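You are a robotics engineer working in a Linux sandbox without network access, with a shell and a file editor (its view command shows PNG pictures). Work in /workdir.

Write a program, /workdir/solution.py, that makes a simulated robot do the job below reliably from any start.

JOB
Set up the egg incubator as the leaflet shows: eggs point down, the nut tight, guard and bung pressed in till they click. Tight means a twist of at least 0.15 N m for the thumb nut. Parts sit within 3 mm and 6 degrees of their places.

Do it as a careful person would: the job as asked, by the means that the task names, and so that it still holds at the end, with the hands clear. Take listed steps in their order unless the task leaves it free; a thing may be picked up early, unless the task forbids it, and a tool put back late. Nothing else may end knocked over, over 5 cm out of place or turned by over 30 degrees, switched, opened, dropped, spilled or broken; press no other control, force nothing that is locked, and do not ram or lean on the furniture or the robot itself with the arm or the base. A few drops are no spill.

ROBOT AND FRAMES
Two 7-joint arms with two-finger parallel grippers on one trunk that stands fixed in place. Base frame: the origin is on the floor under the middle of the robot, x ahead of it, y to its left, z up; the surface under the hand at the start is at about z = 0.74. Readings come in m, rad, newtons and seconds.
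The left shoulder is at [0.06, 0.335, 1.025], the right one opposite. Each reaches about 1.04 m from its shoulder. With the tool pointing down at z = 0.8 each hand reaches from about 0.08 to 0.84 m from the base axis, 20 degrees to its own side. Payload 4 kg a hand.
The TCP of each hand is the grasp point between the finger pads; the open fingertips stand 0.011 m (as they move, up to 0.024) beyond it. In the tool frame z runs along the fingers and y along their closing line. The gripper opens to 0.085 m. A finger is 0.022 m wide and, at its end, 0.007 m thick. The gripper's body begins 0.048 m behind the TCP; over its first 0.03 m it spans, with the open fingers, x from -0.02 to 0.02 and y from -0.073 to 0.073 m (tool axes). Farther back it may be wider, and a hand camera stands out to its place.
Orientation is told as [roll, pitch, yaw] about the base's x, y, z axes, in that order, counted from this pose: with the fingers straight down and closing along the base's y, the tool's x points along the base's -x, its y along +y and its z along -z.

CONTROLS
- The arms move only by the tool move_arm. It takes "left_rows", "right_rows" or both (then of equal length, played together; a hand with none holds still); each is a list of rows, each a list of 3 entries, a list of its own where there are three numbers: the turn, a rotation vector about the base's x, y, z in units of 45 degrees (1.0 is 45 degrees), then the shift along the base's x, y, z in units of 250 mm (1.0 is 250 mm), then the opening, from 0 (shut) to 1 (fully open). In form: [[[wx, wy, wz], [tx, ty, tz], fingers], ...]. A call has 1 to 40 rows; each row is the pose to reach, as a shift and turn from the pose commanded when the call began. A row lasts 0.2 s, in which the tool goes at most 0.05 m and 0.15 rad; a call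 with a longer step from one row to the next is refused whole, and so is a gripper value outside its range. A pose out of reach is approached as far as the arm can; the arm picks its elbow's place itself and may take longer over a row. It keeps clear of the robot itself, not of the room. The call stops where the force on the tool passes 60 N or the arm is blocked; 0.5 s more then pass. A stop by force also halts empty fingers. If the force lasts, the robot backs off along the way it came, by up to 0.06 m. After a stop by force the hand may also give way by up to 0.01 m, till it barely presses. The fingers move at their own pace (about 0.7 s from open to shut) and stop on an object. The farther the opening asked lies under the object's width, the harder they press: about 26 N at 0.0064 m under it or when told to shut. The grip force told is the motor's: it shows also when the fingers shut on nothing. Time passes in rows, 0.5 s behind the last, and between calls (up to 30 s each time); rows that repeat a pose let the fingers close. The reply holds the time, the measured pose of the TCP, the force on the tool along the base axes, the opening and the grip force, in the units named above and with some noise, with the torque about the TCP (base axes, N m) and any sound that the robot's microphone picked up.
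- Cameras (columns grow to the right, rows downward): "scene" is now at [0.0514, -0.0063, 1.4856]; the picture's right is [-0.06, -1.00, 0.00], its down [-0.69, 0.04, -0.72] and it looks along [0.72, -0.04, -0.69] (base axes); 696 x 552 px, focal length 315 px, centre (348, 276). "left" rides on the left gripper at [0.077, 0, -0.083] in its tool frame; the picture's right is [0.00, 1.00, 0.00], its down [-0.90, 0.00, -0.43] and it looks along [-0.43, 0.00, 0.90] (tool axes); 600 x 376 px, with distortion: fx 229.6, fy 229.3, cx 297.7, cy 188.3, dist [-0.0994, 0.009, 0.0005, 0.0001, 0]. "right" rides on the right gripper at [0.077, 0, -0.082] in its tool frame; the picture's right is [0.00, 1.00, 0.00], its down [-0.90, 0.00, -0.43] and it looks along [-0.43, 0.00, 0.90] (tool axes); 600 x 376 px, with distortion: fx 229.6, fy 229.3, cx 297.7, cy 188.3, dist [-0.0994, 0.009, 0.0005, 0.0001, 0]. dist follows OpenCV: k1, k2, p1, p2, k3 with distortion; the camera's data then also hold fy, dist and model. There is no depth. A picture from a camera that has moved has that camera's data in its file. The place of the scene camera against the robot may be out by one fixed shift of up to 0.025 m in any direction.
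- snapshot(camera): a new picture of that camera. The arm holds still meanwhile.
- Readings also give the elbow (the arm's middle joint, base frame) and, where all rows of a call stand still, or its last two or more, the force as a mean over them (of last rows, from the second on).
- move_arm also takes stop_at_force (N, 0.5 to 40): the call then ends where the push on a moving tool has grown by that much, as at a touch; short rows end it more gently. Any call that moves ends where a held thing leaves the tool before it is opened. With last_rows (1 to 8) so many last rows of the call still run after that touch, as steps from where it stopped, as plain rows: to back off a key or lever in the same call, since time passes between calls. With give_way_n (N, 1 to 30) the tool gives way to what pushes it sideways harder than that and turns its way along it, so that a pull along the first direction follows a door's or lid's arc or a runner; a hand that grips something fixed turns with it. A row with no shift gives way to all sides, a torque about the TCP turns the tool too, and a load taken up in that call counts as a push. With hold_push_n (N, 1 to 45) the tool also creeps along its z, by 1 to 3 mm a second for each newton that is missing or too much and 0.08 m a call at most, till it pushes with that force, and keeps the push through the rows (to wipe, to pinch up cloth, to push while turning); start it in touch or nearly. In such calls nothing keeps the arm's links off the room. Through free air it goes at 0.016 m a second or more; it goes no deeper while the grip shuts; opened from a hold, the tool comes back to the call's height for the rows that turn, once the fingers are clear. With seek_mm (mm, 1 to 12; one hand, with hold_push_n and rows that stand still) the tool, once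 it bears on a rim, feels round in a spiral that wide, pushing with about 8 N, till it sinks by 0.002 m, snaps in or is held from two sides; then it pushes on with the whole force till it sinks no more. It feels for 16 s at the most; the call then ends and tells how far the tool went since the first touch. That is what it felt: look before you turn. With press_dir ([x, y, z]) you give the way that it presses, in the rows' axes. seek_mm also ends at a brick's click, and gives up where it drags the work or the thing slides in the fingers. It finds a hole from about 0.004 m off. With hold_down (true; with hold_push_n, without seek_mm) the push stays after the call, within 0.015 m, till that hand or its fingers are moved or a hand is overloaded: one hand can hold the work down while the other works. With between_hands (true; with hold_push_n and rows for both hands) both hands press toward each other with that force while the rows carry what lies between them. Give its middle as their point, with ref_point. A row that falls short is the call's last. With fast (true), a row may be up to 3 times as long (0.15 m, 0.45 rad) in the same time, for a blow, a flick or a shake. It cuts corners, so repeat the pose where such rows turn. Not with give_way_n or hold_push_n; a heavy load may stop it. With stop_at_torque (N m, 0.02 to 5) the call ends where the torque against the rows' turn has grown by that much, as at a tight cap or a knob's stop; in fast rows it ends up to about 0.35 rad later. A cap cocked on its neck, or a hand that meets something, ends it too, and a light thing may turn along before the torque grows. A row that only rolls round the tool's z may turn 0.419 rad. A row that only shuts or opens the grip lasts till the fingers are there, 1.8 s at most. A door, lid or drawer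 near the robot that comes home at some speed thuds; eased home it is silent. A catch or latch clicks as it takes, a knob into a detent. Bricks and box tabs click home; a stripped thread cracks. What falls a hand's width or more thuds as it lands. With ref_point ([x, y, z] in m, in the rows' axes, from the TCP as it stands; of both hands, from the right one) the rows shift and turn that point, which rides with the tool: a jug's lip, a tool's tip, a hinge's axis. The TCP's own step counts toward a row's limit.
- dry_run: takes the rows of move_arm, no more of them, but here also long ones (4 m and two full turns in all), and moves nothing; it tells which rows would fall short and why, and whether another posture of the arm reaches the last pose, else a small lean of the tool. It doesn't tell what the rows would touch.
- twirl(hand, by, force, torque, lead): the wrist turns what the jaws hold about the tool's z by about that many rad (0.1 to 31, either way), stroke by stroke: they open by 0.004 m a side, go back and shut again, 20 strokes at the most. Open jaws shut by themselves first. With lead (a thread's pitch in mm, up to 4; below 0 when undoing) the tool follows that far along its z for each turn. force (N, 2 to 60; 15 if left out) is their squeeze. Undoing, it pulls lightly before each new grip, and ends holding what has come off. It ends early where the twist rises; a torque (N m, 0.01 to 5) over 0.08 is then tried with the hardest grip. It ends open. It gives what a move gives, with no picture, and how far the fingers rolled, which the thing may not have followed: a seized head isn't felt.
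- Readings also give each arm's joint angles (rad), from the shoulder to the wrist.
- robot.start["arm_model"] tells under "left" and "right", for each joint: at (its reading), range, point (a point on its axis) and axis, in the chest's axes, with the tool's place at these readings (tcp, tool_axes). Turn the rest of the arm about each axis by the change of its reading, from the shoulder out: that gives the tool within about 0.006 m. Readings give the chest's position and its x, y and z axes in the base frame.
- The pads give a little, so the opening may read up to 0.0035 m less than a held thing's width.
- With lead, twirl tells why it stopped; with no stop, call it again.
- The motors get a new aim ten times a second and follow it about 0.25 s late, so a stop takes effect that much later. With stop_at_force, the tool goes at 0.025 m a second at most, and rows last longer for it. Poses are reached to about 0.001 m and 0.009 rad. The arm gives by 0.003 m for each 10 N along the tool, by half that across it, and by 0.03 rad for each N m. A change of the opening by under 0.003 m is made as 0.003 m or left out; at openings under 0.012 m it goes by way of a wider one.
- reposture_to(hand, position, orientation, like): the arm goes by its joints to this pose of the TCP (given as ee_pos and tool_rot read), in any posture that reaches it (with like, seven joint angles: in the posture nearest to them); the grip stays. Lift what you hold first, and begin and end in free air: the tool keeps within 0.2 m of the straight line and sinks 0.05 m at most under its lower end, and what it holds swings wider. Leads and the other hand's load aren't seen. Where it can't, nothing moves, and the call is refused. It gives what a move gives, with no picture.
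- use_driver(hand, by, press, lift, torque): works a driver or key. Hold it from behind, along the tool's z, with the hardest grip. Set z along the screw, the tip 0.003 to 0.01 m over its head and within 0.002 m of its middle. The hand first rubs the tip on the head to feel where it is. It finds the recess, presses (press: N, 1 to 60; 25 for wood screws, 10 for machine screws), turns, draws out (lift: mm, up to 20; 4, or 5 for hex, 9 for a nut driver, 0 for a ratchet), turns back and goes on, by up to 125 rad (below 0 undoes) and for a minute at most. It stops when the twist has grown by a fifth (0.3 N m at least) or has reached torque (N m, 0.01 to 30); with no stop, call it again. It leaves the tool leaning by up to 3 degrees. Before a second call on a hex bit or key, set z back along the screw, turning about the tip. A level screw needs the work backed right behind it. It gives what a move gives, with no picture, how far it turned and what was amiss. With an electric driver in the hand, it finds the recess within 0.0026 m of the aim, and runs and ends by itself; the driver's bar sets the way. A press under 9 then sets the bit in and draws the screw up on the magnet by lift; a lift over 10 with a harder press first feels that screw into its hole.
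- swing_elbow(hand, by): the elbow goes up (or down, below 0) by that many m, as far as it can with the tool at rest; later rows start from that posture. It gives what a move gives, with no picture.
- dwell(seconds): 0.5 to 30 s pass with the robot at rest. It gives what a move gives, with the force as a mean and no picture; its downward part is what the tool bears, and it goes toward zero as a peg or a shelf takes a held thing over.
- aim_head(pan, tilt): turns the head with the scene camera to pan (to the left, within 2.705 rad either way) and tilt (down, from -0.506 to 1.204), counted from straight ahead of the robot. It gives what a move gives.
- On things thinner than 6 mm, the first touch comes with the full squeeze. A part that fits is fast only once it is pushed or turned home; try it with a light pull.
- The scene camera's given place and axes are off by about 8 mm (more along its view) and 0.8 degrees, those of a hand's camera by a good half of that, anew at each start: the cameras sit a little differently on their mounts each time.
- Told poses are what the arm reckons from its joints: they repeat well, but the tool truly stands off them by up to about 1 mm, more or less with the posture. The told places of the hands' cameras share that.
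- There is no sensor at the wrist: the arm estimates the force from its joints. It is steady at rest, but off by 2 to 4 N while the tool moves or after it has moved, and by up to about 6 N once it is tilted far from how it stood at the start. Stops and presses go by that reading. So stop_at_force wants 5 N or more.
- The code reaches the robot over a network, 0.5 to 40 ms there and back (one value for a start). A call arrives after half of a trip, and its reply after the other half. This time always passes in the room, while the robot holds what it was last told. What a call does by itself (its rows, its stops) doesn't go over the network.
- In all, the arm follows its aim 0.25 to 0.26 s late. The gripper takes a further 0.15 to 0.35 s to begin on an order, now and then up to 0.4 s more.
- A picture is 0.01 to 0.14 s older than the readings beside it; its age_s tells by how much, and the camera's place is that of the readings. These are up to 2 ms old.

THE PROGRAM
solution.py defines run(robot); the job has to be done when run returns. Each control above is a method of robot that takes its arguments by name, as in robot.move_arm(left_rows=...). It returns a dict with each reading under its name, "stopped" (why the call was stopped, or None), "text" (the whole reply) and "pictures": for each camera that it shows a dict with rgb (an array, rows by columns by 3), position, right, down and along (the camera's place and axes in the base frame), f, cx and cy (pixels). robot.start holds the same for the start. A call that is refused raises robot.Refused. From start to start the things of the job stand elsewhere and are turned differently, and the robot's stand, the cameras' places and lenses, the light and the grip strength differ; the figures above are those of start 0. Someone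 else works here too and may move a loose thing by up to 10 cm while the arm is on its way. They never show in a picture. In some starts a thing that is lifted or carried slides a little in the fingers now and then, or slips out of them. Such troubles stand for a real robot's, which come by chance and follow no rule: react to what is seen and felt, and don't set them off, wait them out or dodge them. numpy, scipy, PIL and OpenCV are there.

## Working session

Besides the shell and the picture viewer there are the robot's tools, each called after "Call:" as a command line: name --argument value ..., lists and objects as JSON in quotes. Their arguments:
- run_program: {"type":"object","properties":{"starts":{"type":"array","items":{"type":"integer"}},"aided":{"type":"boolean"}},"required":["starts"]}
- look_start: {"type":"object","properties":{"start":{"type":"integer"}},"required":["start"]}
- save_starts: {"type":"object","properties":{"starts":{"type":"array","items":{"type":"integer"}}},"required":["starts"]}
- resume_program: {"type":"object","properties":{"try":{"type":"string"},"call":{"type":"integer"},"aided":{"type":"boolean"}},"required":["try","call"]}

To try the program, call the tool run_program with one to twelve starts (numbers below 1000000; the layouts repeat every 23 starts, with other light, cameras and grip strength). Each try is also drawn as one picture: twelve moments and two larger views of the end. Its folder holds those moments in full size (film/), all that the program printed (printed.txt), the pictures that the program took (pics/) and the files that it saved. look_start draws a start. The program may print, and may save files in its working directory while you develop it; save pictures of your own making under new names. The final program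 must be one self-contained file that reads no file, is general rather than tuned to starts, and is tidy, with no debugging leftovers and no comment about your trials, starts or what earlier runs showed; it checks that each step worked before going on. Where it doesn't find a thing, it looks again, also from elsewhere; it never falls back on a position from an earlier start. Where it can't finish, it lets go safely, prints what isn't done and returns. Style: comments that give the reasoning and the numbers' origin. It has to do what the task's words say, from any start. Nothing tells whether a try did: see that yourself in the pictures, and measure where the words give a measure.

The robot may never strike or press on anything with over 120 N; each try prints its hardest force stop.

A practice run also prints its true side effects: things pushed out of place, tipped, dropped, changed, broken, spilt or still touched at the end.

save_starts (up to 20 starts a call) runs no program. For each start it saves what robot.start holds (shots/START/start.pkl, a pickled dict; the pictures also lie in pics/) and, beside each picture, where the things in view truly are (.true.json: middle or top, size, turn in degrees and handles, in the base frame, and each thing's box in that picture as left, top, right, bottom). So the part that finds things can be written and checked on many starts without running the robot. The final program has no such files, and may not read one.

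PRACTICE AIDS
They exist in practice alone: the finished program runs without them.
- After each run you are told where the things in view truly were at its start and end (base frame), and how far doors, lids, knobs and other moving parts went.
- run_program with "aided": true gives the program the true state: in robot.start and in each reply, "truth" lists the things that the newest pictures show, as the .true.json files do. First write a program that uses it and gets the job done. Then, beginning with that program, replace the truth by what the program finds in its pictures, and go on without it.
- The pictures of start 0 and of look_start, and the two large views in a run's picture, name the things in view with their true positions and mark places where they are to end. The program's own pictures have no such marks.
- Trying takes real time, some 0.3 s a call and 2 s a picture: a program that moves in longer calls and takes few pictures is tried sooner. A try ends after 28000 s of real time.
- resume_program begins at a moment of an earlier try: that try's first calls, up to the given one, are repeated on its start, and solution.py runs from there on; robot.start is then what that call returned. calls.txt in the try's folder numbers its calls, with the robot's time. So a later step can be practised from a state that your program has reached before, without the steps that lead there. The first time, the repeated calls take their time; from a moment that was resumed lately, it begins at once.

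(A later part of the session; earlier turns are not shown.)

```bash
cd /workdir && cat src/p3_arm.py
```

```text
# ---------------------------------------------------------------------------------------------------------------
# Moving
# ---------------------------------------------------------------------------------------------------------------

DOWN = np.diag([-1.0, 1.0, -1.0])                       # the tool's axes at roll = pitch = yaw = 0
UPPER_ARM, FOREARM, WRIST = 0.4208, 0.3143, 0.3095      # between the joints of arm_model, and on to the TCP
FULL_OPENING = 85 * MM
ROW_SHIFT, ROW_TURN = 0.042, 0.13                       # a little under what one row may take
SIGHT = np.linspace([77, 0, -83], [15, 0, -10], 8) * MM     # the camera's line of sight to the fingertips
HOVER = 70 * MM                                         # from this high the camera's axis meets the grasp point


def tool_axes(angles):
    return Rotation.from_euler('xyz', angles).as_matrix() @ DOWN


def tool_angles(R):
    return Rotation.from_matrix(R @ DOWN).as_euler('xyz')


def rotation_between(R0, R1):
    return Rotation.from_matrix(R1 @ R0.T).as_rotvec()


def dot(a, b):
    return np.sum(a * b, -1)


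def barrier(x, easy, limit):
    """A cost that is 0 up to `easy`, grows to 1 at `limit` and is infinite beyond."""
    return np.where((x - limit) * (limit - easy) > 0, np.inf, ramp(x, easy, limit) ** 2)


def crowding(R, p, points, things):
    """The cost of the hand's points being near things, at each of the poses (R, p); infinite at a touch."""
    world = points @ R.transpose(0, 2, 1) + p[:, None]
    cost = np.where(world[..., 2].min(1) < TABLE + 2.5 * MM, np.inf, 0.0)
    for thing in things:
        near = np.isfinite(cost) & (np.linalg.norm(p - thing.middle, axis=1) < thing.shape.radius + 0.2)
        if near.any():
            gap = thing.gap(world[near], 25 * MM).min(1)
            cost[near] += np.where(gap < 1.5 * MM, np.inf, 5 * (np.exp(-gap / (5 * MM)) - np.exp(-5)))
    return cost


def clearance(R, p, points, things):
    """How far the hand's points are from anything, and from the table, at each of the poses (R, p)."""
    world = points @ R.transpose(0, 2, 1) + p[:, None]
    height = world[..., 2].min(1) - TABLE
    return np.min([thing.gap(world).min(1) for thing in things] + [height], 0), height


class Arm:
    """One arm with its gripper and camera. R and p are the tool's pose as last told."""

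    def __init__(self, robot, side):
        self.robot, self.side, self.camera = robot, side, Camera()
        self.outward = 1 if side == 'left' else -1
        start = robot.start
        self.shoulder = start['chest position'] + np.dot(start['arm_model'][side]['point'][1], start['chest axes'])
        self.read(start)
        self.asked = min(self.opening, FULL_OPENING)
        self.load = None        # the thing in the fingers, in the tool's frame
        self.width = self.grasp = self.illusion = self.origin = None      # of that grip: see Job.take
        self.parked = self.clicked = self.dropped = False

    def read(self, reply):
        self.reply, self.stopped = reply, reply['stopped']
        self.R, self.p = tool_axes(reply[self.side + '_tool_rot']), np.array(reply[self.side + '_ee_pos'])
        self.opening, self.squeeze = reply[self.side + '_opening'], reply[self.side + '_grip_force']
        self.joints = reply[self.side + '_joint angles']

    def call(self, control, **arguments):
        self.parked = False
        try:
            reply = getattr(self.robot, control)(**arguments)
        except self.robot.Refused as refusal:
            raise Trouble(f'the {self.side} arm refused to move ({refusal})')
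        self.read(reply)
        self.dropped |= 'left the tool' in (self.stopped or '')
        self.clicked |= any(line.startswith('heard') and ('snap' in line or 'click' in line)
                            for line in reply['text'].splitlines())

    @property
    def held(self):
        return self.load.moved(self.R, self.p)

    def look(self):
        picture = self.robot.snapshot(camera=self.side)['pictures'][self.side]
        return View(picture, self.camera, self.R, self.p, self.opening, self.load and self.held)

    def posture(self, R, p):
        """For tool poses, with the elbow at its highest: how far the wrist is from the shoulder, and the joints."""
        y, z = R[..., 1], R[..., 2]
        wrist = p - WRIST * z - self.shoulder
        span = np.linalg.norm(wrist, axis=-1)
        heading = np.arctan2(wrist[..., 1], wrist[..., 0])
        elbow = np.arccos(np.clip((span ** 2 - UPPER_ARM ** 2 - FOREARM ** 2) / (2 * UPPER_ARM * FOREARM), -1, 1))
        rise = np.arcsin(wrist[..., 2] / span) + np.arctan2(FOREARM * np.sin(elbow), UPPER_ARM + FOREARM * np.cos(elbow))
        level = np.stack([np.cos(heading), np.sin(heading), 0 * heading], -1)
        forearm = level * np.cos(rise - elbow)[..., None] + UP * np.sin(rise - elbow)[..., None]
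        hinge, across = np.cross(forearm, z), np.cross(UP, level)
        roll = np.arctan2(dot(np.cross(across, hinge), forearm), dot(across, hinge))
        bend = np.arccos(np.clip(dot(forearm, z), -1, 1))
        twist = np.arctan2(dot(np.cross(hinge, y), z), -dot(hinge, y))
        return span, heading, np.pi / 2 - rise, elbow, roll, bend, twist

    def strain(self, R, p):
        """The cost of holding the tool at these poses; the limits leave room for the elbow to be elsewhere."""
        span, heading, _, _, roll, bend, twist = self.posture(R, p)
        return (3 * barrier(span, 0.68, 0.728) + barrier(span, 0.42, 0.3)
                + 2 * barrier(-self.outward * heading, 35 * DEG, 62 * DEG)      # across the trunk
                + 2 * barrier(bend, 1.75, 1.96) + 2 * barrier(bend * np.cos(roll), 0.7, 0.25)
                + 2 * barrier(np.abs(twist), 1.9, 2.7))

    def effort(self, R, p, points, things):
        """The cost of working at these poses, coming from straight above."""
        cost = self.strain(R, p) / 2 + self.strain(R, p + HOVER * UP) / 2
        # An upright tool sees best, and level jaws don't press a thing into what it stands on.
        cost += 3 * barrier(np.arccos(np.clip(-R[:, 2, 2], -1, 1)), 0, 56 * DEG)
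        cost += 3 * barrier(np.abs(R[:, 2, 1]), 0, np.sin(32 * DEG))
        possible = np.isfinite(cost)
        cost[possible] += crowding(R[possible], p[possible], points, things)
        sight = SIGHT @ R.transpose(0, 2, 1) + p[:, None]
        cost += 5 * np.any([thing.gap(sight).min(1, initial=1) < 3 * MM for thing in things], 0)
        return cost

    def follow(self, poses, **options):
        """Plays poses that are one row apart; tells whether the tool came to the last."""
        while poses:
            # A row's turn counts from where its call began, so a call has to end before half a turn.
            axes = [self.R] + [R for R, _ in poses[:40]]
            turned = np.cumsum([np.linalg.norm(rotation_between(a, b)) for a, b in zip(axes, axes[1:])])
            part, poses = poses[:np.sum(turned < 2.8)], poses[np.sum(turned < 2.8):]
            rows = [[(rotation_between(self.R, R) / (45 * DEG)).tolist(), ((p - self.p) / 0.25).tolist(),
                     self.asked / FULL_OPENING] for R, p in part]
            self.call('move_arm', **{self.side + '_rows': rows}, **options)
            R, p = part[-1]
            short, askew = np.linalg.norm(p - self.p), np.linalg.norm(rotation_between(self.R, R))
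            if self.stopped or short > 6 * MM or askew > 0.02:
                return False
        return True

    def move(self, R, p, step=20 * MM, **options):
        """Goes straight to a pose, `step` in each row."""
        shift, rotation = p - self.p, rotation_between(self.R, R)
        count = int(max(np.linalg.norm(shift) / step, np.linalg.norm(rotation) / (step * ROW_TURN / ROW_SHIFT))) + 1
        shares = np.r_[np.arange(1, count + 1) / count, 1]
        return self.follow([(turn(rotation * s) @ self.R, self.p + shift * s) for s in shares], **options)

    def descend(self, R, p, heights):
        """Comes down over p by stages. Each takes out the error of the last, and the joints keep their sense,
        whereas going back and forth would leave up to 1 mm of play each time."""
        for height in heights:
            self.move(R, p + height * UP)

    def rise(self, by=HOVER):
        """Goes straight up, and draws in toward the shoulder if the arm is too short for that."""
        p = self.p + by * UP
        inward = unit((self.shoulder - p) * [1, 1, 0])
        while by > 0 and self.posture(self.R, p)[0] > 0.732:
            p = p + 2 * MM * inward
        return self.move(self.R, p, 15 * MM)

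    def set_opening(self, opening):
        self.asked = float(np.clip(opening, 0, FULL_OPENING))
        self.follow([(self.R, self.p)])

    def points(self):
        """Points on the hand and on its load, in the tool's frame."""
        points = [hand_points(self.opening)[::2], hand_points(self.asked)[1::2]]
        if self.load:
            shape = self.load.shape
            points += [skin(c, h, 15 * MM) @ self.load.R.T + self.load.p for c, h in zip(shape.centres, shape.halves)]
        return np.vstack(points)

    def route(self, R, p, things):
        """The cheapest of some ways to a pose: up, across while turning, and down, drawn in as far as is needed."""
        start, change = tool_angles(self.R), tool_angles(R) - tool_angles(self.R)
        # The last joint can't pass half a turn either way, which decides the way round for the yaw.
        (_, heading, *_), (_, new_heading, *_, twist) = self.posture(self.R, self.p), self.posture(R, p)
        expected = twist + self.outward * self.joints[6] + new_heading - heading
        change[2] = expected + wrap(change[2] - expected)
        points = self.points()
        ends, best = np.array([self.p, p]), (np.inf, None)
        inward = unit((self.shoulder - ends) * [1, 1, 0])
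        for detour, lift, draw in sorted((lift + draw / 2, lift, draw) for lift in (0, 0.02, 0.04, 0.07, 0.1, 0.14, 0.2)
                                         for draw in (0, 0.03, 0.07, 0.12, 0.2)):
            if 20 * detour >= best[0]:
                break
            corner = ends + inward * np.minimum(draw, np.linalg.norm(self.shoulder - ends, axis=1) - 0.35)[:, None].clip(0)
            corner[:, 2] = np.maximum(ends[:, 2], ends[:, 2].min() + lift)
            angles, places, crossing = [], [], []
            for a, b, s0, s1 in ((self.p, corner[0], 0, 0), (corner[0], corner[1], 0, 1), (corner[1], p, 1, 1)):
                count = max(np.linalg.norm(b - a) / ROW_SHIFT, np.abs(change).sum() * (s1 - s0) / ROW_TURN)
                if count > 0.02:
                    # Each leg's last pose comes twice, so that the arm doesn't cut the corner.
                    s = np.r_[np.arange(1, int(count) + 2) / (int(count) + 1), 1][:, None]
                    angles.append(start + change * (s0 + (s1 - s0) * s)), places.append(a + (b - a) * s)
                    crossing += [s1 > s0] * len(s)
            if not places:
                return [(R, p)]
            axes, places = tool_axes(np.vstack(angles)), np.vstack(places)
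            span, *_, roll, bend, _ = self.posture(axes, places)
            gap, height = clearance(axes, places, points, things)
            # Something may have been moved unseen, so the way across passes over the tallest loose thing, an egg.
            low = height[crossing].min(initial=1)
            cost = (20 * detour + 40 * np.exp(-gap.min() / (8 * MM)) + 8 * np.exp(-gap / (10 * MM)).sum()
                    + 8 * ramp(low, 80 * MM, 50 * MM) + 10 * ramp(span, 0.715, 0.74).max() ** 2 + 50 * (span > 0.735).sum()
                    + 10 * ramp(bend, 1.85, 2.05).max() ** 2 + 10 * ramp(bend * np.cos(roll), 0.5, 0.1).max() ** 2)
            if gap.min() > 2 * MM and cost < best[0]:
                best = cost, list(zip(axes, places))
        if best[1] is None:
            raise Trouble(f'there is no free way for the {self.side} hand')
        return best[1]

    def travel(self, R, p, things):
        """Goes to a pose over the things. The controller lets the elbow drift; if that leaves the tool short,
        the arm takes a fresh posture high up and near the shoulder, and goes again."""
        for _ in range(4):
            if clearance(self.R[None], self.p[None], self.points(), things)[0] < 4 * MM:
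                self.rise(25 * MM)
        for retry in range(3):
            if self.follow(self.route(R, p, things)) or self.lost_load():
                return
            if retry == 0:
                self.call('swing_elbow', hand=self.side, by=0.1)
                continue
            clear = np.r_[self.shoulder[:2] + 0.42 * unit((self.p - self.shoulder)[:2]), 1.04]
            self.follow(self.route(self.R, clear, things))
            angles = tool_angles(R)
            _, heading, upper, elbow, roll, bend, twist = self.posture(R, clear)
            like = [-self.outward * heading, upper, 0, elbow, self.outward * roll, bend, -self.outward * twist]
            self.call('reposture_to', hand=self.side, position=clear.tolist(), orientation=angles.tolist(),
                      like=[float(q) for q in like])
        raise Trouble(f'the {self.side} arm did not reach {np.round(p, 2)}')

    def lost_load(self):
        """Empty fingers go on to the opening asked, where the motor's force ends unless they are shut."""
        return self.load is not None and (self.dropped or self.squeeze < 4 or self.opening < self.width - 4.5 * MM)

    def park(self, things):
        if not self.parked:
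            self.travel(tool_axes([0, 0, self.outward * 60 * DEG]), np.array([0.30, self.outward * 0.52, 1.03]), things)
            self.parked = True


# ---------------------------------------------------------------------------------------------------------------
# Choosing how to take and set down a thing
# ---------------------------------------------------------------------------------------------------------------

# Where a kind is gripped (mm): the place on its axis, its width there, how far past it the fingertips should reach.
GRIPS = {'pot': [((0, 0, 26), 46, 12)], 'guard': [((0, 0, 19), 16, 7)], 'plate': [((-31, 0, 22), 16, 12)],
         'nut': [((0, 0, 15), 26, 6)], 'egg': [((0, 0, 32.5), 42.6, 9)], 'cover': [((0, 0, 80), 12, 8)],
         'bung': [((0, 0, 14), 26.6, 5)], 'thermometer': [((0, 0, 39.7), 30, 5), ((0, 0, 14), 3.2, 6)]}
SPINS = np.arange(0, 360, 15) * DEG
ROOM = 12 * MM, 7 * MM      # how much wider than a thing the fingers open to take it, and to let it go


def is_round(kind):
    return kind not in ('plate', 'cover')


class Holds:
    """All the ways to hold a kind of thing, as tool poses in its frame, indexed by [way, spin about its axis].

    The jaws always close across the thing's axis, so that the tool can lean as it likes without tilting the thing.
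    """

    def __init__(self, kind):
        spins = np.array([0, np.pi]) if kind == 'cover' else SPINS
        ways = [(np.array(centre) * MM, width * MM, depth * share * MM, share, pitch)
                for centre, width, depth in GRIPS[kind] for share in (1, 0.65, 0.35)
                for pitch in np.arange(-180, 180, 7.5) * DEG]
        self.centre, self.width, depth, share, self.pitch = map(np.array, zip(*ways))
        angles = np.stack(np.broadcast_arrays(0, self.pitch[:, None], spins), -1)
        self.R = tool_axes(angles.reshape(-1, 3)).reshape(len(ways), len(spins), 3, 3)
        beyond = depth - np.array([finger_reach(width) for width in self.width])
        self.p = self.centre[:, None] + self.R[..., 2] * beyond[:, None, None]
        self.cost = np.repeat(3 * (1 - share) ** 2 + (self.width < 6 * MM), len(spins)).reshape(len(ways), -1)
        if kind == 'plate':
            # Jaws that close along the plate keep it from tipping about its post, and the camera then sees past
            # its side; over its long end the camera would see nothing else.
            self.cost += 2 * self.R[..., 0, 0] ** 2 + 3 * ramp(self.R[..., 0, 0], 0.3, 0.7)
        for way, width in enumerate(self.width):
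            # The hand must be clear of the rest of the thing; for a round thing one spin tells for all.
            some = slice(1) if is_round(kind) else slice(None)
            world = open_hand(width, ROOM[1]) @ self.R[way, some].transpose(0, 2, 1) + self.p[way, some, None]
            self.cost[way] += np.where(SHAPES[kind].distance(world).min(1) < 1.5 * MM, np.inf, 0)

    def efforts(self, arms, thing, others, room):
        """The cost of each hold on the thing where it is, indexed by [arm, way, spin]."""
        R, p = thing.R @ self.R, thing.p + self.p @ thing.R.T
        cost = np.full((len(arms),) + self.cost.shape, np.inf)
        for width in np.unique(self.width):
            chosen = np.isfinite(self.cost) & (self.width == width)[:, None] & (R[..., 2, 2] < -0.5)
            for k, arm in enumerate(arms):
                cost[k][chosen] = arm.effort(R[chosen], p[chosen], open_hand(width, room), others)
        return cost


@functools.lru_cache(None)
def open_hand(width, room):
    """The hand's points around a thing; the fingertips are taken as far out as they come when they close."""
    return hand_points(width + room) + UP * (finger_reach(width) - finger_reach(width + room))


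holds_of = functools.lru_cache(None)(Holds)


class Plan:
    """The best hand and hold to bring a thing to a goal, given the efforts at both ends."""

    def __init__(self, arms, thing, goal, taking, setting):
        holds = holds_of(thing.kind)
        total = taking + holds.cost + (setting.min(2, keepdims=True) if is_round(thing.kind) else setting)
        total += np.array([0.3 * arm.parked for arm in arms])[:, None, None]
        k, way, spin = np.unravel_index(np.argmin(total), total.shape)
        self.thing, self.goal, self.arm, self.cost = thing, goal, arms[k], total[k, way, spin]
        self.R, self.p, self.width, self.centre = holds.R[way, spin], holds.p[way, spin], holds.width[way], holds.centre[way]
        self.pitch = holds.pitch[way]

    def tool(self):
        return self.thing.R @ self.R, self.thing.p + self.thing.R @ self.p


def free_spots(thing, others, near, count):
    """Roomy places on the table, well within both arms' reach, from `near` outward."""
    grid = np.mgrid[0.32:0.63:0.02, -0.5:0.36:0.02, TABLE + 0.015:TABLE + 1].reshape(3, -1).T
    room = np.min([other.distance(grid) for other in others], 0) - thing.shape.radius
    merit = np.where(room > 15 * MM, np.minimum(room, 0.09) - 0.12 * np.linalg.norm(grid - near, axis=1), -np.inf)
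    spots = []
    while len(spots) < count and np.isfinite(merit.max()):
        spots.append(grid[np.argmax(merit), :2])
        merit[np.linalg.norm(grid[:, :2] - spots[-1], axis=1) < 0.15] = -np.inf
    return spots


def resting_places(thing, others, near):
    """Poses in which the thing can be put down for a fresh grip."""
    places = []
    for xy in free_spots(thing, others, near, 3):
        for rest in RESTS.get(thing.kind, [(0, thing.shape.middle[2] / MM)]):
            # An egg isn't stood on its point on the bare table, and nothing is turned upside down.
            if rest[0] < 135 and (thing.kind, rest[0]) != ('egg', 0):
                turnable = rest[0] > 45 or not is_round(thing.kind)
                places += [resting(thing.kind, xy, yaw, rest) for yaw in (SPINS[::3] if turnable else [0])]
    return places + holder_seats(thing.kind, others)


def plan_move(arms, parts, goals, things, failed):
    """The best next move toward getting one of the parts into one of the goals (the first is preferred).

    Where no single hold serves at both ends, the move ends at a resting place from which the next one can.
    Holds like the failed ones, tool poses (R, p), are shunned.
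    """
    holds = holds_of(parts[0].kind)

    def efforts(thing, part, room):
        return holds.efforts(arms, thing, [t for t in things if t is not part], room)

    @functools.lru_cache(None)
    def setting(k, inside):
        # A part that is in the incubator already, but badly, isn't in its own way.
        cost = efforts(goals[k].released(), inside, ROOM[1]) + goals[k].reluctance
        if goals[k].kind == 'thermometer':
            cost += 1.5 * ramp(holds.pitch, 5 * DEG, 30 * DEG)[:, None]     # the head would hide the stem
        return cost

    def shunned(part):
        return sum(8 * (np.sum(part.R @ holds.R * R, (2, 3)) > 1 + 2 * np.cos(40 * DEG))
                   for R, p in failed if np.linalg.norm(p - part.middle) < 60 * MM)

    def onward(part, taking):
        inside = part if any(np.linalg.norm(part.p - goal.p) < 0.15 for goal in goals) else None
        best = None
        for k, goal in enumerate(goals):
            plan = Plan(arms, part, goal, taking, setting(k, inside))
            best = plan if best is None or plan.cost < best.cost else best
            if best.cost < 5:
                break
        return best

    for room in ROOM:
        takings = [efforts(part, part, room) + shunned(part) for part in parts]
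        plans = [onward(part, taking) for part, taking in zip(parts, takings)]
        for k, part in enumerate(parts):
            # An awkward direct move is weighed against two easy ones, but not while another part goes easily.
            if plans[k].cost > 12 and (part.tilt > 0.5 or min(plan.cost for plan in plans) > 12):
                for place in resting_places(part, [t for t in things if t is not part], (part.p + goals[0].p) / 2):
                    there = efforts(place, part, ROOM[0])
                    plan = Plan(arms, part, place, takings[k], there)
                    if plan.cost + 4 < plans[k].cost:
                        # If no move leads on from there either, it still helps that the part is more upright.
                        plan.cost += 4 + min(onward(part, there).cost, 40 if place.tilt < part.tilt - 0.7 else np.inf)
                        plans[k] = min(plans[k], plan, key=lambda p: p.cost)
        # Lying parts go first: the tool has to lean to set them upright, which takes room.
        best = min(plans, key=lambda plan: plan.cost - 20 * (plan.thing.tilt > 0.5))
        if np.isfinite(best.cost):
            best.room = room
            return best
    raise Trouble(f'neither hand can take the {parts[0].kind} where it is')
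```

```bash
cd /workdir && sed -n 1,300p src/p4_job.py
```

```text
# ---------------------------------------------------------------------------------------------------------------
# The job
# ---------------------------------------------------------------------------------------------------------------

PARTS = {'plate': 1, 'cover': 1, 'stand': 1, 'pot': 1, 'guard': 1, 'nut': 1, 'bung': 1, 'egg': 6, 'block': 1,
         'thermometer': 1}

# For each part (mm): what holds it; where on that its foot ends; and three heights above that place: where it
# can first meet its holder, below which it is surely caught, and where it rests till it is pressed or turned home.
SEATS = {'pot': ('base', [(-100, 0, 22)], (8, 5.5, 0)),
         'guard': ('pot', [(0, 0, 30)], (6, 4.2, 2)),
         'plate': ('base', [(30, 0, 42)], (22, 6, 0)),
         'nut': ('base', [(61, 0, 48)], (16, 12, 7)),
         'egg': ('plate', [(x, y, -11.5) for x, y in EGG_HOLES], (10, 3, 0)),
         'cover': ('base', [(0, 0, 42)], (9, 5, 0)),
         'bung': ('cover', [(-100, 0, 62)], (9, 11, 7)),
         'thermometer': ('cover', [(95, 0, 35)], (33, 20, 0))}

# From 0.23 m up a picture spans some 0.5 by 0.3 m, so these spots cover the table within reach twice over.
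SURVEY = {'right': [(0.39, -0.45), (0.62, -0.55), (0.70, -0.33), (0.63, -0.12), (0.39, -0.13)],
          'left': [(0.41, 0.36), (0.68, 0.33), (0.63, 0.10), (0.39, 0.10)]}

TOPS = {'plate': 6, 'base': 22, 'stand': 30, 'cover': 68}       # mm: level faces that a dropped part may stay on

TIGHT = 0.22        # N m: the 0.15 asked for, and half as much again for the error of the wrist's estimate
THREAD_PITCH = 1    # mm, of an M6 stud


class Seat(Thing):
    """A part's place in the incubator, which goes along with its holder."""

    def __init__(self, kind, holder, place, reluctance=0):
        super().__init__(kind, holder.R, holder.at(*place))
        self.holder, self.place, self.reluctance = holder, place, reluctance
        self.entry, self.caught, self.proud = np.array(SEATS[kind][2]) * MM

    def renewed(self):
        return Seat(self.kind, self.holder, self.place)

    def released(self):
        """Where the fingers let go. Leaning ones would touch the cover before the thermometer's head does,
        so its stem slides the last 8 mm by itself."""
        return Thing(self.kind, self.R, self.p + (8 * MM if self.kind == 'thermometer' else self.proud) * UP)

    def holds(self, part, proud=0):
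        """Whether the part is here, with a margin on the 3 mm and 6 degrees asked for."""
        off = part.middle - self.middle
        off[2] -= np.clip(off[2], 0, proud)
        angle = part.tilt if is_round(part.kind) else np.linalg.norm(rotation_between(self.R, part.R))
        slack = 2 if proud else 1       # a part that has yet to be pressed or turned home may sit askew
        return max(np.hypot(*off[:2]), abs(off[2])) < 2.2 * MM * slack and angle < 4 * DEG * slack


def loose(shift, rise, tilt, spin=0):
    """A freedom for fit: sigmas (mm and degrees) along and about the base's axes."""
    return np.diag([shift * MM, shift * MM, rise * MM, tilt * DEG, tilt * DEG, spin * DEG])


class Job:
    def __init__(self, robot):
        self.arms = [Arm(robot, side) for side in ('right', 'left')]
        self.things = []        # all that is known to be on the table or in the incubator, but not what is held
        self.built = []         # the base and the parts that are in place
        self.task, self.busy, self.spot = None, self.arms[0], None      # the kind worked on, by which arm, and where
        self.failed = []        # tool poses with which a part could not be taken
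        self.twists = itertools.cycle((20, 145, -60, 90))       # each new search looks from another side

    # ---- Finding things

    def go(self, arm, R, p):
        for other in self.arms:
            if other is not arm:
                other.park(self.things)
        arm.travel(R, p, self.things)
        if arm.lost_load():
            raise Trouble(f'the {arm.load.kind} slipped out of the fingers')

    def view_from(self, arm, xy, height, twist):
        """A picture from above xy, or from as near as the arm gets; twist 0 has the camera on the far side."""
        away = np.asarray(xy)[:2] - arm.shoulder[:2]
        R = tool_axes([0, 0, np.arctan2(away[1], away[0]) + np.pi - arm.outward * twist * DEG])
        if not arm.load:
            arm.asked = FULL_OPENING
        points = arm.points()
        for back, up in sorted(itertools.product(np.arange(0, 0.7, 0.01), np.arange(0, 0.13, 0.02)), key=sum):
            distance = max(np.linalg.norm(away) - back, 0.33)
            p = np.r_[arm.shoulder[:2] + distance * unit(away), TABLE + height + up]
            if arm.posture(R, p)[0] < 0.712 and crowding(R[None], p[None], points, self.things) < 0.2:
                break
        self.go(arm, R, p)
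        return arm.look()

    def views_of(self, point, height):
        """Two pictures of a point from different sides; of a thing that is hard to see, from new sides each time."""
        arm, twist = self.nearer_arm(point), next(self.twists)
        return [self.view_from(arm, point, height, side) for side in (twist, twist - 120 * np.sign(twist))]

    def nearer_arm(self, point):
        return min(self.arms, key=lambda arm: np.linalg.norm(point - arm.shoulder) + 0.1 * arm.parked - bool(arm.load))

    def sweep(self, arm, twist):
        return [self.view_from(arm, xy, 0.23, twist) for xy in SURVEY[arm.side]]

    def calibrate(self, arm):
        """Sweeps the table and learns how the camera really sits, from close pictures of the base from three sides."""
        for twist in (145, 90, 30):
            views = self.sweep(arm, twist)
            learn_table_colour(views)
            self.things = self.things or find_leaflet(views)
            for base in search('base', views, [])[:1]:
                close = [self.view_from(arm, base.p, 0.13, side) for side in (140, 50, -40)]
                if fit(base, close + best_views(views, base.middle, 2), reaches=(14, 10, 6, 4, 2.5, 1.5),
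                       calibrate=True) > 0.65:
                    arm.camera.calibrated = True
                    return base, views + close
                arm.camera.mount = np.zeros(6)
        raise Trouble('the base is nowhere to be seen')

    def missing(self):
        known = [thing.kind for thing in self.things + [arm.load for arm in self.arms if arm.load]]
        return {kind: count - known.count(kind) for kind, count in PARTS.items() if known.count(kind) < count}

    def parts_missing(self):
        return any(kind in SEATS for kind in self.missing())

    def unbuilt(self, kind):
        return [thing for thing in self.things if thing.kind == kind and thing not in self.built]

    def search_missing(self, views, around=None, lift=0):
        """Takes note of what the views show for sure, and looks closer at what they only hint at."""
        hints = []
        for kind, count in self.missing().items():
            found = self.search_seats(kind, views) + search(kind, views, self.things, count, around, lift)
            self.things += [t for t in found if enough(t, SURE_FROM_AFAR * (kind in SEATS))][:count]
            hints += [t for t in found if kind in SEATS and t not in self.things and enough(t, -0.1)]
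        for hint in hints:
            if hint.kind in self.missing():
                self.look_closer(hint, lift)

    def search_seats(self, kind, views):
        """A part that has been lost from sight may be in its seat after all."""
        parts = [Thing(kind, seat.R, seat.p + seat.proud * UP) for seat in self.free_seats(kind)
                 if kind == self.task and all(part.distance(seat.middle) > 0 for part in self.unbuilt(kind))]
        for part in parts:
            fit(part, best_views(views, part.middle), self.things, freedom=loose(2, 2, 2))
        return [part for part in parts if enough(part, SURE_FROM_NEAR)]

    def look_closer(self, hint, lift):
        views = self.views_of(hint.middle, hint.middle[2] - TABLE + 0.1)
        found = self.search_seats(hint.kind, views) + search(hint.kind, views, self.things, 1, (hint.middle, 0.02), lift)
        for thing in found[:1]:
            # A thing that has fallen may lean on another.
            leaning = thing.copy()
            fit(leaning, views, self.things, (12, 8, 6, 4, 2.5, 1.5), loose(10, 10, 10, 10))
            thing = leaning if leaning.score > thing.score + 0.12 else thing
            if enough(thing, SURE_FROM_NEAR):
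                self.things.append(thing)

    def survey(self):
        views = []
        for arm in self.arms:
            base, seen = self.calibrate(arm)
            views += seen
        self.built, self.things = [base], [base] + find_leaflet(views)
        self.search_missing(views)
        self.search_table(views)

    def search_table(self, views):
        twist = next(self.twists)
        for arm in sorted(self.arms, key=lambda arm: arm.parked):
            if self.parts_missing():
                views = views + self.sweep(arm, twist)
                self.search_missing(views)

    def search_tops(self, point):
        """A part that isn't on the table may have fallen onto something near the point."""
        for thing in [t for t in self.things if t.kind in TOPS and np.linalg.norm(t.middle - point) < 0.3]:
            if self.parts_missing():
                lift = thing.p[2] + TOPS[thing.kind] * MM - TABLE
                self.search_missing(self.views_of(thing.middle, lift + 0.14), (thing.middle, thing.shape.radius), lift)

    def refitted(self, thing, views, freedom=None):
        """The thing as these views show it, or None if it isn't within a few millimetres of where it was."""
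        others, trials = [t for t in self.things if t is not thing], [thing.copy() for _ in range(3)]
        rate(trials[0], views, others)
        if trials[0].seen < 0.1:
            return trials[0]        # nothing speaks against it
        # A wide search finds it farther off, a narrow one isn't led astray by other edges.
        fit(trials[1], views, others, (6, 4, 2.5, 1.5), freedom)
        fit(trials[2], views, others, (2.5, 1.5, 1.5), freedom)
        best = max(trials[1:], key=lambda trial: trial.evidence)
        return best if enough(best) and np.linalg.norm(best.middle - thing.middle) < 6 * MM else None

    def still_there(self, thing, views, freedom=None):
        """Tells whether the views show the thing where it was, and if so takes its exact place from them."""
        trial = self.refitted(thing, views, freedom)
        if trial:
            thing.R, thing.p, thing.score = trial.R, trial.p, trial.score
        return trial is not None

    def look_around(self, point):
        """After a surprise: checks what lies round a point, forgets what has gone, and looks for what is missing."""
        arm, views = self.nearer_arm(point), []
        for twist in (110, 0, -110):
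            views.append(self.view_from(arm, point, 0.2, twist))
            if len(views) < 2:
                continue
            for thing in [t for t in self.things if t.shape.outlines and t not in self.built]:
                rate(thing, views, self.things)
                if thing.seen > 0.25 and np.linalg.norm(thing.middle - point) < 0.25 \
                        and not self.still_there(thing, best_views(views, thing.middle)):
                    self.things.remove(thing)
            self.follow_incubator(views)
            self.search_missing(views, (point, 0.3))
            if not self.parts_missing():
                return
        self.search_tops(point)
        self.search_table(views)

    def follow_incubator(self, views):
        """If the incubator has been moved, all that is built into it has gone along."""
        outer = next((part for part in self.built if part.kind == 'cover'), self.built[0])
        if self.still_there(outer, views):
            return
        local = {part: part.seen_from(outer.R, outer.p) for part in self.built}
        for found in search(outer.kind, views, [], around=(outer.p, 0.12), lift=outer.p[2] - TABLE):
            # What tells its ends apart may be hidden by now, but it has been slid, not turned end for end.
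            found.shift(np.zeros(3), UP * np.pi * (abs(wrap(found.yaw - outer.yaw)) > np.pi / 2))
            moved = {part: local[part].moved(found.R, found.p) for part in self.built}
            fit(found, views, [moved[part] for part in self.built if part is not outer], (6, 4, 2.5, 1.5))
            if enough(found, SURE_FROM_AFAR):
                for part in self.built:
                    part.R, part.p = found.R @ local[part].R, found.p + found.R @ local[part].p
                return

    # ---- Taking, carrying and setting down

    def take(self, plan):
        arm, part = plan.arm, plan.thing
        arm.asked = plan.width + plan.room
        R, p = plan.tool()
        self.failed.append((R, p))      # till it has worked
        self.go(arm, R, p + HOVER * UP)
        views = [arm.look()]
        if not self.still_there(part, views):
            self.things.remove(part)
            raise Moved(f'the {part.kind} is not where it was')
        R, p = plan.tool()
        arm.descend(R, p, [0.8 * HOVER, 0.65 * HOVER])
        if not arm.move(R, p, 5 * MM, stop_at_force=10):
            raise Trouble(f'the fingers met something on their way to the {part.kind}')
        # The second picture shows the part still between the fingers, and with the first it gives its height too.
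        views.append(arm.look())
        if not self.refitted(part, views[1:]):
            self.things.remove(part)
            raise Moved(f'the {part.kind} is not between the fingers')
        self.still_there(part, views, on_table(part) + loose(0, 1, 0))
        arm.width, arm.grasp, arm.origin, arm.dropped = plan.width, plan.centre, part, False
        limit = np.array([[1 * MM], [1.2 * DEG]])       # more comes from a shadow on the table, and won't last
        arm.illusion = np.clip(self.apparent_slip(arm, part, views[1]), -limit, limit)
        R, p = plan.tool()
        if np.linalg.norm(p - arm.p) > 1.2 * MM:
            arm.move(R, p)
        # Asking 3.5 mm less than an egg's width is the lightest grip there is; 6.5 mm less gives the full force.
        arm.set_opening(plan.width - (3.5 if part.kind == 'egg' else 6.5) * MM)
        arm.load = part.seen_from(arm.R, arm.p)
        arm.load.p[1] -= (arm.load.p + arm.load.R @ arm.grasp)[1]       # the fingers have centred it
        self.things.remove(part)
        if arm.lost_load() or arm.opening > plan.width + 3.5 * MM:
            raise Trouble(f'the fingers did not close on the {part.kind}')
        self.failed.pop()
        arm.rise()

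    def apparent_slip(self, arm, thing, view):
        """The shift and turn (tool axes) by which a thing between the fingers fits one picture best."""
        # Its weight draws it down between the pads and swings it about them. An egg can also roll sideways,
        # and the plate can roll on its post.
        across, down = arm.R[:, 1], unit(np.cross(arm.R[:, 1], np.cross(arm.R[:, 1], UP)))
        shifts = np.c_[down * 4 * MM, np.cross(across, down) * 0.5 * MM, across * 0.2 * MM]
        turns = np.c_[np.cross(across, down) * (1.5 if thing.kind == 'egg' else 0.3), across * 1.5,
                      thing.R[:, 2] * (2.3 if thing.kind == 'plate' else 0.3)] * DEG
        lever = thing.middle - (thing.p + thing.R @ arm.grasp)
        freedom = np.block([[shifts, np.cross(turns.T, lever).T], [np.zeros((3, 3)), turns]])
        others, held, trials = [t for t in self.things if t is not thing], view.held, []
        view.held = None
        for slid in (0, 5 * MM, 10 * MM):
            trials.append(thing.copy())
            trials[-1].shift(slid * down)
            if fit(trials[-1], [view], others, (6, 4, 2.5, 1.5), freedom) > 0.75:
                break
        view.held = held
        best = max(trials, key=lambda t: t.score - 0.05 * trials.index(t))
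        return np.array([best.middle - thing.middle, rotation_between(thing.R, best.R)]) @ arm.R

    def look_at_load(self, arm):
        """Takes a picture, and measures in it whether the load has slid or turned between the fingers.

        One picture tells depth and tilt badly, but it errs alike each time: its error at the grasp is taken off.
```

```bash
cd /workdir && sed -n 300,600p src/p4_job.py; cat src/dev_hooks.py
```

```text
        One picture tells depth and tilt badly, but it errs alike each time: its error at the grasp is taken off.
        """
        if arm.lost_load():
            raise Trouble(f'the {arm.load.kind} slipped out of the fingers')
        view = arm.look()
        slipped = arm.load.copy()
        slipped.shift(*self.apparent_slip(arm, view.held, view) - arm.illusion)
        # Light and background alone move an edge by up to half a pixel.
        if outline_shift(view, view.held, slipped.moved(arm.R, arm.p)) > 0.8:
            arm.load = slipped
            view.held = arm.held
        return view

    def spun_for(self, arm, goal):
        """The turn about its own axis with which the load goes most easily into the goal's pose, and that cost."""
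        spins = turn(np.outer(SPINS if is_round(goal.kind) else [0], UP))
        R = goal.R @ spins @ arm.load.R.T
        cost = arm.effort(R, goal.p - R @ arm.load.p, open_hand(arm.width, ROOM[1]), self.things)
        return spins[np.argmin(cost)], cost.min()

    def tool_for(self, arm, goal, spin, above=0):
        R = goal.R @ spin @ arm.load.R.T
        return R, goal.p + above * UP - R @ arm.load.p

    def let_go(self, arm):
        """Opens the fingers just enough to free the load, and returns it as a thing on the table."""
        part, arm.load = arm.held, None
        arm.set_opening(arm.width + ROOM[1])
        self.things.append(part)
        return part

    def rest(self, arm, place):
        """Puts the load down on the table, for a fresh grip."""
        spin, _ = self.spun_for(arm, place)
        self.go(arm, *self.tool_for(arm, place, spin, HOVER))
        self.look_at_load(arm)
        if not arm.move(*self.tool_for(arm, place, spin, 6 * MM), 4 * MM, stop_at_force=7) \
                and arm.held.p[2] > place.p[2] + 10 * MM:
            raise Trouble(f'something is in the way of putting the {place.kind} down')
        arm.move(*self.tool_for(arm, place, spin, -1 * MM), 1 * MM, stop_at_force=5)
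        part = self.let_go(arm)
        part.R, part.p = place.R, place.p
        arm.rise()

    def set_aside(self, arm):
        """Puts the load down wherever it can rest."""
        places = resting_places(arm.held, self.things, arm.p)
        if all(thing.distance(np.r_[arm.origin.middle[:2], TABLE]) > 20 * MM for thing in self.things):
            places.append(arm.origin)
        self.rest(arm, min(places, key=lambda place: self.spun_for(arm, place)[1] - 5 * (place is arm.origin)))

    def measure_holder(self, seat, views):
        """Each posture of the arm has its own error of about 1 mm, so the holder is measured from this one."""
        holder = seat.holder
        if not self.still_there(holder, views, loose(0.7, 0.3, 0, 0 if is_round(holder.kind) else 0.25)):
            raise Moved(f'the {holder.kind} is not where it was')
        return seat.renewed()

    def insert(self, arm, seat):
        """Lowers the load into its seat, lets go, and measures how it sits."""
        spin, cost = self.spun_for(arm, seat.released())
        if not np.isfinite(cost):
            raise Trouble(f'the {seat.kind} cannot be brought in with this grip')
        self.spot = seat.middle
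        self.go(arm, *self.tool_for(arm, seat, spin, HOVER))
        views = [self.look_at_load(arm)]
        seat = self.measure_holder(seat, views)
        # If the part lands on a rim, it is lifted and tried a little aside, in widening rings; nothing is dragged.
        stride = (2.2 if seat.kind == 'thermometer' else 0.9) * MM
        for k, aside in enumerate(np.vstack([np.zeros((2, 3)), circle(0, 0, 0, stride, 6), circle(0, 0, 0, 2 * stride, 10)])):
            if not arm.move(*self.tool_for(arm, seat, spin, seat.entry + 14 * MM), 5 * MM, stop_at_force=12) and k == 0:
                raise Trouble(f'something is in the way of the {seat.kind}')
            if k < 2:
                view = self.look_at_load(arm)
                if seat.kind != 'cover':        # whose own edges now lie too close to the base's
                    views.append(view)
                    seat = self.measure_holder(seat, views)
            R, p = self.tool_for(arm, seat, spin)
            arm.descend(R, p + aside, seat.entry + np.array([10, 6.5, 3]) * MM)
            if self.lower(arm, R, p + aside, seat):
                break
        else:
            raise Trouble(f'the {seat.kind} does not go in')
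        part = self.let_go(arm)
        part.R, part.p = seat.R, seat.p + seat.proud * UP
        if seat.kind == 'thermometer':      # for which the tool may lean too far to see the cover well
            arm.rise()
            return self.inspect(part, seat, self.views_of(seat.middle, 0.17))
        views = [arm.look()]
        arm.rise()
        self.inspect(part, seat, views + [arm.look()])

    def lower(self, arm, R, p, seat):
        """Goes down till the load is in or bears on something; tells whether it is in."""
        if arm.lost_load():
            raise Trouble(f'the {seat.kind} slipped out of the fingers')
        # A stop takes 0.25 s and the arm's stiffness is 3.3 N/mm at most, so rows of 1 and 2 mm add 4 and 8 N to it.
        gentle = seat.kind in ('egg', 'thermometer')
        end = p + seat.released().p - seat.p - (1 if gentle else 3) * MM * UP
        arm.move(R, end, (1 if gentle else 2) * MM, stop_at_force=5 if gentle else 7)
        return arm.p[2] - p[2] < seat.caught

    def inspect(self, part, seat, views):
        """Measures a part that has been set in; the holder is measured in the same pictures, so errors cancel."""
        if part.kind not in ('guard', 'cover'):     # which hide their holders
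            self.measure_holder(seat, views)
        spin = 0 if is_round(part.kind) else 2
        fit(part, views, self.things, (6, 4, 2.5, 1.5), loose(3, 2, 5 if part.kind == 'egg' else 1, spin))
        if not enough(part):
            self.things.remove(part)
            raise Trouble(f'the {part.kind} is not to be seen in its place')

    def free_seats(self, kind):
        holder, places, _ = SEATS.get(kind, (None, [], None))
        # The middle holes of the plate come first, while there is room for the fingers beside them.
        seats = [Seat(kind, thing, place, 3 * (place[0] != 0 and kind == 'egg'))
                 for thing in self.built if thing.kind == holder for place in places]
        return [seat for seat in seats if not any(t.kind == kind and t.distance(seat.middle) < 0 for t in self.built)]

    def seated(self, kind):
        """A part of this kind that has been set in well but isn't counted as built yet, with its seat."""
        return next(((part, seat) for part in self.unbuilt(kind) for seat in self.free_seats(kind)
                     if seat.holds(part, seat.proud)), None)

    def bring(self, kind):
        """Makes one move toward a seat."""
        seats = self.free_seats(kind)
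        for arm in self.arms:
            if arm.load:
                return self.insert(arm, min(seats, key=lambda seat: self.spun_for(arm, seat.released())[1]))
        if not self.unbuilt(kind):
            self.spot = self.built[0].middle
            raise Trouble(f'the {kind} was not found')
        # A part that sits badly in a seat is put right before another is brought.
        inside = [part for part in self.unbuilt(kind) if any(part.distance(seat.middle) < 0 for seat in seats)]
        plan = plan_move(self.arms, inside or self.unbuilt(kind), seats, self.things, self.failed)
        self.busy, self.spot = plan.arm, plan.thing.middle
        self.take(plan)
        if isinstance(plan.goal, Seat):
            self.insert(plan.arm, plan.goal)
        else:
            self.rest(plan.arm, plan.goal)

    def install(self, kind, fasten=None):
        """Works on one part of this kind till it is seen in its seat and, if it has to be fastened, is fast."""
        self.task, trouble = kind, None
        for arm in self.arms:
            arm.clicked = False
        for _ in range(12):
            try:
                if trouble:
                    self.recover(trouble)
                    trouble = None
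                if not self.seated(kind):
                    self.bring(kind)
                part, seat = self.seated(kind) or (None, None)
                if part and (not fasten or fasten(part, seat)):
                    part.R = seat.R if is_round(kind) else turn(UP * part.yaw)
                    return self.built.append(part)
            except Trouble as new:
                print(f'Setback: {new}.')
                trouble = new
        raise trouble or Trouble(f'the {kind} is not right')

    def recover(self, trouble):
        """Frees the hand, and takes stock of what lies round the place where things went wrong."""
        arm = self.busy
        if arm.load:
            self.spot = arm.held.middle
            if arm.lost_load() or arm.opening > arm.width + 3.5 * MM:
                arm.load = None
                arm.set_opening(max(arm.opening, arm.width) + ROOM[1])
        arm.rise(np.clip(TABLE + 0.16 - arm.p[2], 0, HOVER))
        # If only its seat has moved the load is kept, unless it is the cover, which spoils the view.
        if arm.load and (arm.load.kind == 'cover' or not isinstance(trouble, Moved)):
            self.set_aside(arm)
        if self.spot is not None:
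            self.look_around(self.spot)

    # ---- Pressing and turning

    def stand_over(self, part, height, opening, pitches):
        """The best arm and tool pose that has the middle of the fingertips on the part's axis at this height."""
        R = tool_axes([[0, pitch * DEG, spin] for pitch in pitches for spin in SPINS])
        # Leaning fingers touch with the lower edge of their 22 mm wide ends.
        p = part.at(0, 0, height) - R[..., 2] * finger_reach(opening) + R[..., 0] * 11 * MM * np.sign(R[:, 2:, 0].round(2))
        others = [thing for thing in self.things if thing is not part]
        cost = np.array([arm.effort(R, p, hand_points(opening), others) + 0.3 * arm.parked
                         + 10 * (1 + R[:, 2, 2]) for arm in self.arms])
        k, best = np.unravel_index(np.argmin(cost), cost.shape)
        if not np.isfinite(cost[k, best]):
            raise Trouble(f'neither hand reaches the {part.kind}')
        return self.arms[k], R[best], p[best] - part.p

    def come_over(self, part, height, opening, pitches):
        """Brings a hand to hover over a part in the incubator; returns it with the pose to go down to."""
        arm, R, offset = self.stand_over(part, height, opening, pitches)
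        self.busy, self.spot = arm, part.middle
        arm.asked = opening + ROOM[0]
        self.go(arm, R, part.p + offset + HOVER * UP)
        if not self.still_there(part, [arm.look()], loose(3, 0, 0)):
            raise Moved(f'the {part.kind} is not where it was put')
        return arm, R, part.p + offset

    def press_home(self, part, seat):
        """Presses on a push fit with shut fingers till it clicks; if it won't, it is set in afresh."""
        for force in (28, 40):      # push fits take up to 30 N, and the force is known to 4 N
            arm, R, p = self.come_over(part, part.shape.high[2] / MM, 0, (0, 8, -8, 16, -16, 24, -24))
            arm.set_opening(0)
            arm.descend(R, p, [10 * MM, 4 * MM])
            # Arm and pads give 0.6 mm for each newton; the rows go a little farther, so that the force ends the call.
            arm.move(R, p - (seat.proud + (0.6 * force + 4) * MM) * UP, 1.2 * MM, stop_at_force=force)
            arm.rise()
            if any(arm.clicked for arm in self.arms):
                part.p = seat.p
                return True
        self.bring(part.kind)
        return False

    def tighten(self, nut, seat):
        """Runs the nut down its stud; tells whether it took the torque and is seen to be down on the plate."""
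        (_, _, height), width, depth = GRIPS['nut'][0]
        arm, R, p = self.come_over(nut, height - depth, width * MM, [0])
        arm.descend(R, p, [30 * MM, 20 * MM])
        if not arm.move(R, p, 4 * MM, stop_at_force=10):
            raise Trouble('the fingers met something on their way to the nut')
        # The nut has some 7 turns to go; a call of 12 rad takes five strokes.
        for _ in range(6):
            arm.call('twirl', hand=arm.side, by=12, lead=THREAD_PITCH, torque=TIGHT)
            if arm.stopped:
                break
        tight = 'torque asked for' in (arm.stopped or '')
        nut.p = seat.p + (not tight) * seat.proud / 2 * UP
        arm.asked = arm.opening
        arm.rise()
        self.inspect(nut, seat, [arm.look()])
        return tight and seat.renewed().holds(nut)

    def finish(self):
        """Leaves the hands empty and clear of the work."""
        for arm in self.arms:
            try:
                if arm.load and not arm.lost_load():
                    self.set_aside(arm)
                arm.load = None
                arm.park(self.things)
            except Trouble as trouble:
                print(f'Could not tidy up: {trouble}.')

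    def steps(self):
        return [('finding the parts', self.survey),
                ('the pot', lambda: self.install('pot')),
                ('the guard', lambda: self.install('guard', self.press_home)),
                ('the egg plate', lambda: self.install('plate')),
                ('the thumb nut', lambda: self.install('nut', self.tighten)),
                *[(f'egg {n}', lambda: self.install('egg')) for n in range(1, 7)],
                ('the cover', lambda: self.install('cover')),
                ('the bung', lambda: self.install('bung', self.press_home)),
                ('the thermometer', lambda: self.install('thermometer'))]


def run(robot):
    job = Job(robot)
    steps = job.steps()
    for k, (_, step) in enumerate(steps):
        try:
            step()
        except Trouble as trouble:
            print(f'Stopped: {trouble}. Not done: {", ".join(name for name, _ in steps[k:])}.')
            break
    else:
        print('The incubator is set up.')
    job.finish()


# ======================= development hooks (never in the final file) =======================
import pickle, time, traceback, base64, zlib
RESUME = None
ONLY = None
_NAME={'incubator base':'base','water pot':'pot','egg plate':'plate','hatching egg':'egg','incubator cover':'cover','thermometer':'thermometer','pot guard':'guard','thumb nut':'nut','filler bung':'bung','egg stand':'stand','thermometer block':'block','leaflet':'leaflet'}
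_H={'base':32,'pot':18,'plate':17,'egg':27.7,'cover':44,'thermometer':23.5,'guard':12.5,'nut':11,'bung':10,'stand':15,'block':15,'leaflet':0}
class D: n=0; t=0; truth=[]; all={}; views=[]; job=None; f=None; t0=time.time()
def log(*a):
    if D.f is None: D.f=open('log.txt','a')
    D.f.write(f'{D.n:4d} {D.t:6.1f} '+' '.join(str(x) for x in a)+'\n'); D.f.flush()
def f1(v,k=1e3,d=1): return '('+','.join(f'{x*k:.{d}f}' for x in v)+')'
def cmp(t,T=None):
    if t is None: return 'None'
    c=[x for x in (D.truth if T is None else T) if _NAME.get(x['name'])==t.kind]; b=t.at(0,0,_H[t.kind])
    s=f'{t.kind}:{t.score:.2f}{f1(t.p)} t{t.tilt/DEG:.1f}'
    if not c: return s
    x=min(c,key=lambda x:np.linalg.norm(x['centre']-b))
    s+=f" err{f1(b-x['centre'],d=1)} T{x['tilt']}"
    if t.kind in('base','plate','cover','stand'): s+=f" dy{wrap(t.yaw-x['yaw']*DEG)/DEG:.1f}"
    return s
def dump(t): return None if t is None else (t.kind,t.R.copy(),t.p.copy(),t.score)
class Spy:
    def __init__(s,r): s.r=r; s.start=r.start; s.Refused=r.Refused
    def __getattr__(s,name):
        def call(**kw):
            try: rep=getattr(s.r,name)(**kw)
            except s.r.Refused as e: log('REFUSED',name,e); D.n+=1; raise
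            D.n+=1; D.t=rep.get('t',D.t)
            if rep.get('truth') is not None and name=='snapshot':
                D.truth=rep['truth']
                for x in D.truth: D.all[tuple(x['centre'])]=x
            if name!='snapshot':
                h=kw.get('hand') or ('left' if 'left_rows' in kw else 'right')
                snd=[l for l in rep['text'].split('\n') if not l.startswith(('left_','right_','chest','head','t:','left joints','right joints','stopped'))]
                o={k:v for k,v in kw.items() if 'rows' not in k and k!='hand'}
                log('   .',name[:5],h[0],len(kw.get(h+'_rows',[])),o or '',f1(rep[h+'_ee_pos']),f1(rep[h+'_tool_rot'],1/DEG),'F',f1(rep[h+'_force'],1),'op',round(rep[h+'_opening']*1e3,1),rep[h+'_grip_force'],
                    'q',f1(rep[h+'_joint angles'],1) if len(kw.get(h+'_rows',[]))>7 and 'stop_at_force' not in kw else '', ('M'+f1(rep[h+'_moment'],1,2)) if name=='twirl' else '',(rep['stopped'] or '')[:110],snd or '')
            return rep
        return call
def wrapm(cls,name,after):
    old=getattr(cls,name)
    def new(self,*a,**k):
        r=old(self,*a,**k); after(self,r,*a,**k); return r
    setattr(cls,name,new)
def _look(arm,v):
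    v.n=D.n
    D.views.append(dict(n=D.n,side=arm.side,R=arm.R,p=arm.p,opening=arm.opening,held=dump(v.held),cam=arm.camera.__dict__,things=[dump(t) for t in D.job.things],truth=D.truth))
    log('look',arm.side)
wrapm(Arm,'look',_look)
_ref=Job.refitted
def refitted(self,thing,views,freedom=None):
    r=_ref(self,thing,views,freedom)
    log('refit',[v.n for v in views],cmp(r) if r else 'LOST '+cmp(thing)+f' rate {rate(thing.copy(),views,[t for t in self.things if t is not thing]):.2f}','moved',f1(r.middle-thing.middle) if r else ''); return r
Job.refitted=refitted
_lal=Job.look_at_load; _os=outline_shift
def outline_shift(v,a,b):
    D.slip=(_os(v,a,b),b); return D.slip[0]
def look_at_load(self,arm):
    a=arm.held; a0=arm.load; v=_lal(self,arm); b=D.slip[1]
    log('load',cmp(a),f'px {D.slip[0]:.2f} slip',f1(b.middle-a.middle),f1(rotation_between(a.R,b.R)@arm.R,1/DEG),'illus',f1(arm.illusion[0]),f1(arm.illusion[1],1/DEG),'' if a0 is arm.load else 'APPLIED '+cmp(v.held)); return v
Job.look_at_load=look_at_load
_low=Job.lower
def lower(self,arm,R,p,seat):
    e=arm.p-p; er=rotation_between(R,arm.R); r=_low(self,arm,R,p,seat)
    log('lower',seat.kind,r,'before',f1(e),f1(er,1/DEG),'after',f1(arm.p-p),'F',f1(arm.reply[arm.side+'_force'],1),'stop' if arm.stopped else ''); return r
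Job.lower=lower
wrapm(Job,'inspect',lambda s,r,p,st,v:log('inspect',cmp(p),'off seat',f1(p.middle-st.renewed().middle),'dyaw',round(wrap(p.yaw-st.renewed().yaw)/DEG,1)))
wrapm(Job,'look_closer',lambda s,r,h,l:log('CLOSER',cmp(h,list(D.all.values())),'->',cmp(s.things[-1]) if s.things[-1].kind==h.kind else None))
wrapm(Job,'calibrate',lambda s,r,arm:log('calib',arm.side,cmp(r[0]),f1(arm.camera.mount)))
def _all(s,*a): 
    for t in s.things: log('   thing',cmp(t,list(D.all.values())))
wrapm(Job,'survey',_all); wrapm(Job,'look_around',_all)
_pm=plan_move
def plan_move(*a):
    t=time.process_time(); p=_pm(*a); log('PLAN',p.thing.kind,f1(p.thing.p),p.arm.side,f'cost {p.cost:.1f} pitch {p.pitch/DEG:.0f} w {p.width*1e3:.0f} room {p.room*1e3:.0f}',type(p.goal).__name__,f1(p.goal.p),f't{p.goal.tilt/DEG:.0f}',f'{time.process_time()-t:.1f}s'); return p
_print=print
def print(*a): log('PRINT',*a); _print(*a)
def _state(job,k):
    return dict(k=k,n=D.n,start={**D.start,**{k:v for a in job.arms for k,v in a.reply.items() if k.startswith(a.side)}},things=[dump(t) for t in job.things],built=[job.things.index(t) for t in job.built],arms=[dict(cam=dict(a.camera.__dict__),asked=a.asked,parked=a.parked) for a in job.arms])
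def run(robot):
    spy=Spy(robot)
    if RESUME:
        spy.start={**pickle.loads(zlib.decompress(base64.b64decode(RESUME)))['start'],**robot.start}
    D.start={k:v for k,v in spy.start.items() if k not in('pictures','truth','text')}
    job=D.job=Job(spy); k0=0; states=[]
    if RESUME:
        st=pickle.loads(zlib.decompress(base64.b64decode(RESUME))); k0=st['k']; D.n=st['n']
        job.things=[Thing(*t[:3]) for t in st['things']]; job.built=[job.things[i] for i in st['built']]
        for a,x in zip(job.arms,st['arms']): a.camera.__dict__.update(x['cam']); a.asked=x['asked']; a.parked=x['parked']
    steps=job.steps()
    try:
        for k,(name,step) in enumerate(steps):
            if k<k0: continue
            if ONLY and k>=ONLY: break
            states.append(_state(job,k)); log('STEP',k,name,f'cpu {time.process_time():.0f} real {time.time()-D.t0:.0f}')
            try: step()
            except Trouble as e: print('Stopped:',e,'at',name); break
            finally: pickle.dump(dict(views=D.views,states=states),open('dev.pkl','wb'))
        else: print('done',f'sim {D.t:.0f} cpu {time.process_time():.0f} real {time.time()-D.t0:.0f}')
        states.append(_state(job,k+1)); job.finish()
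    except Exception: print(traceback.format_exc())
    pickle.dump(dict(views=D.views,states=states),open('dev.pkl','wb'))
```

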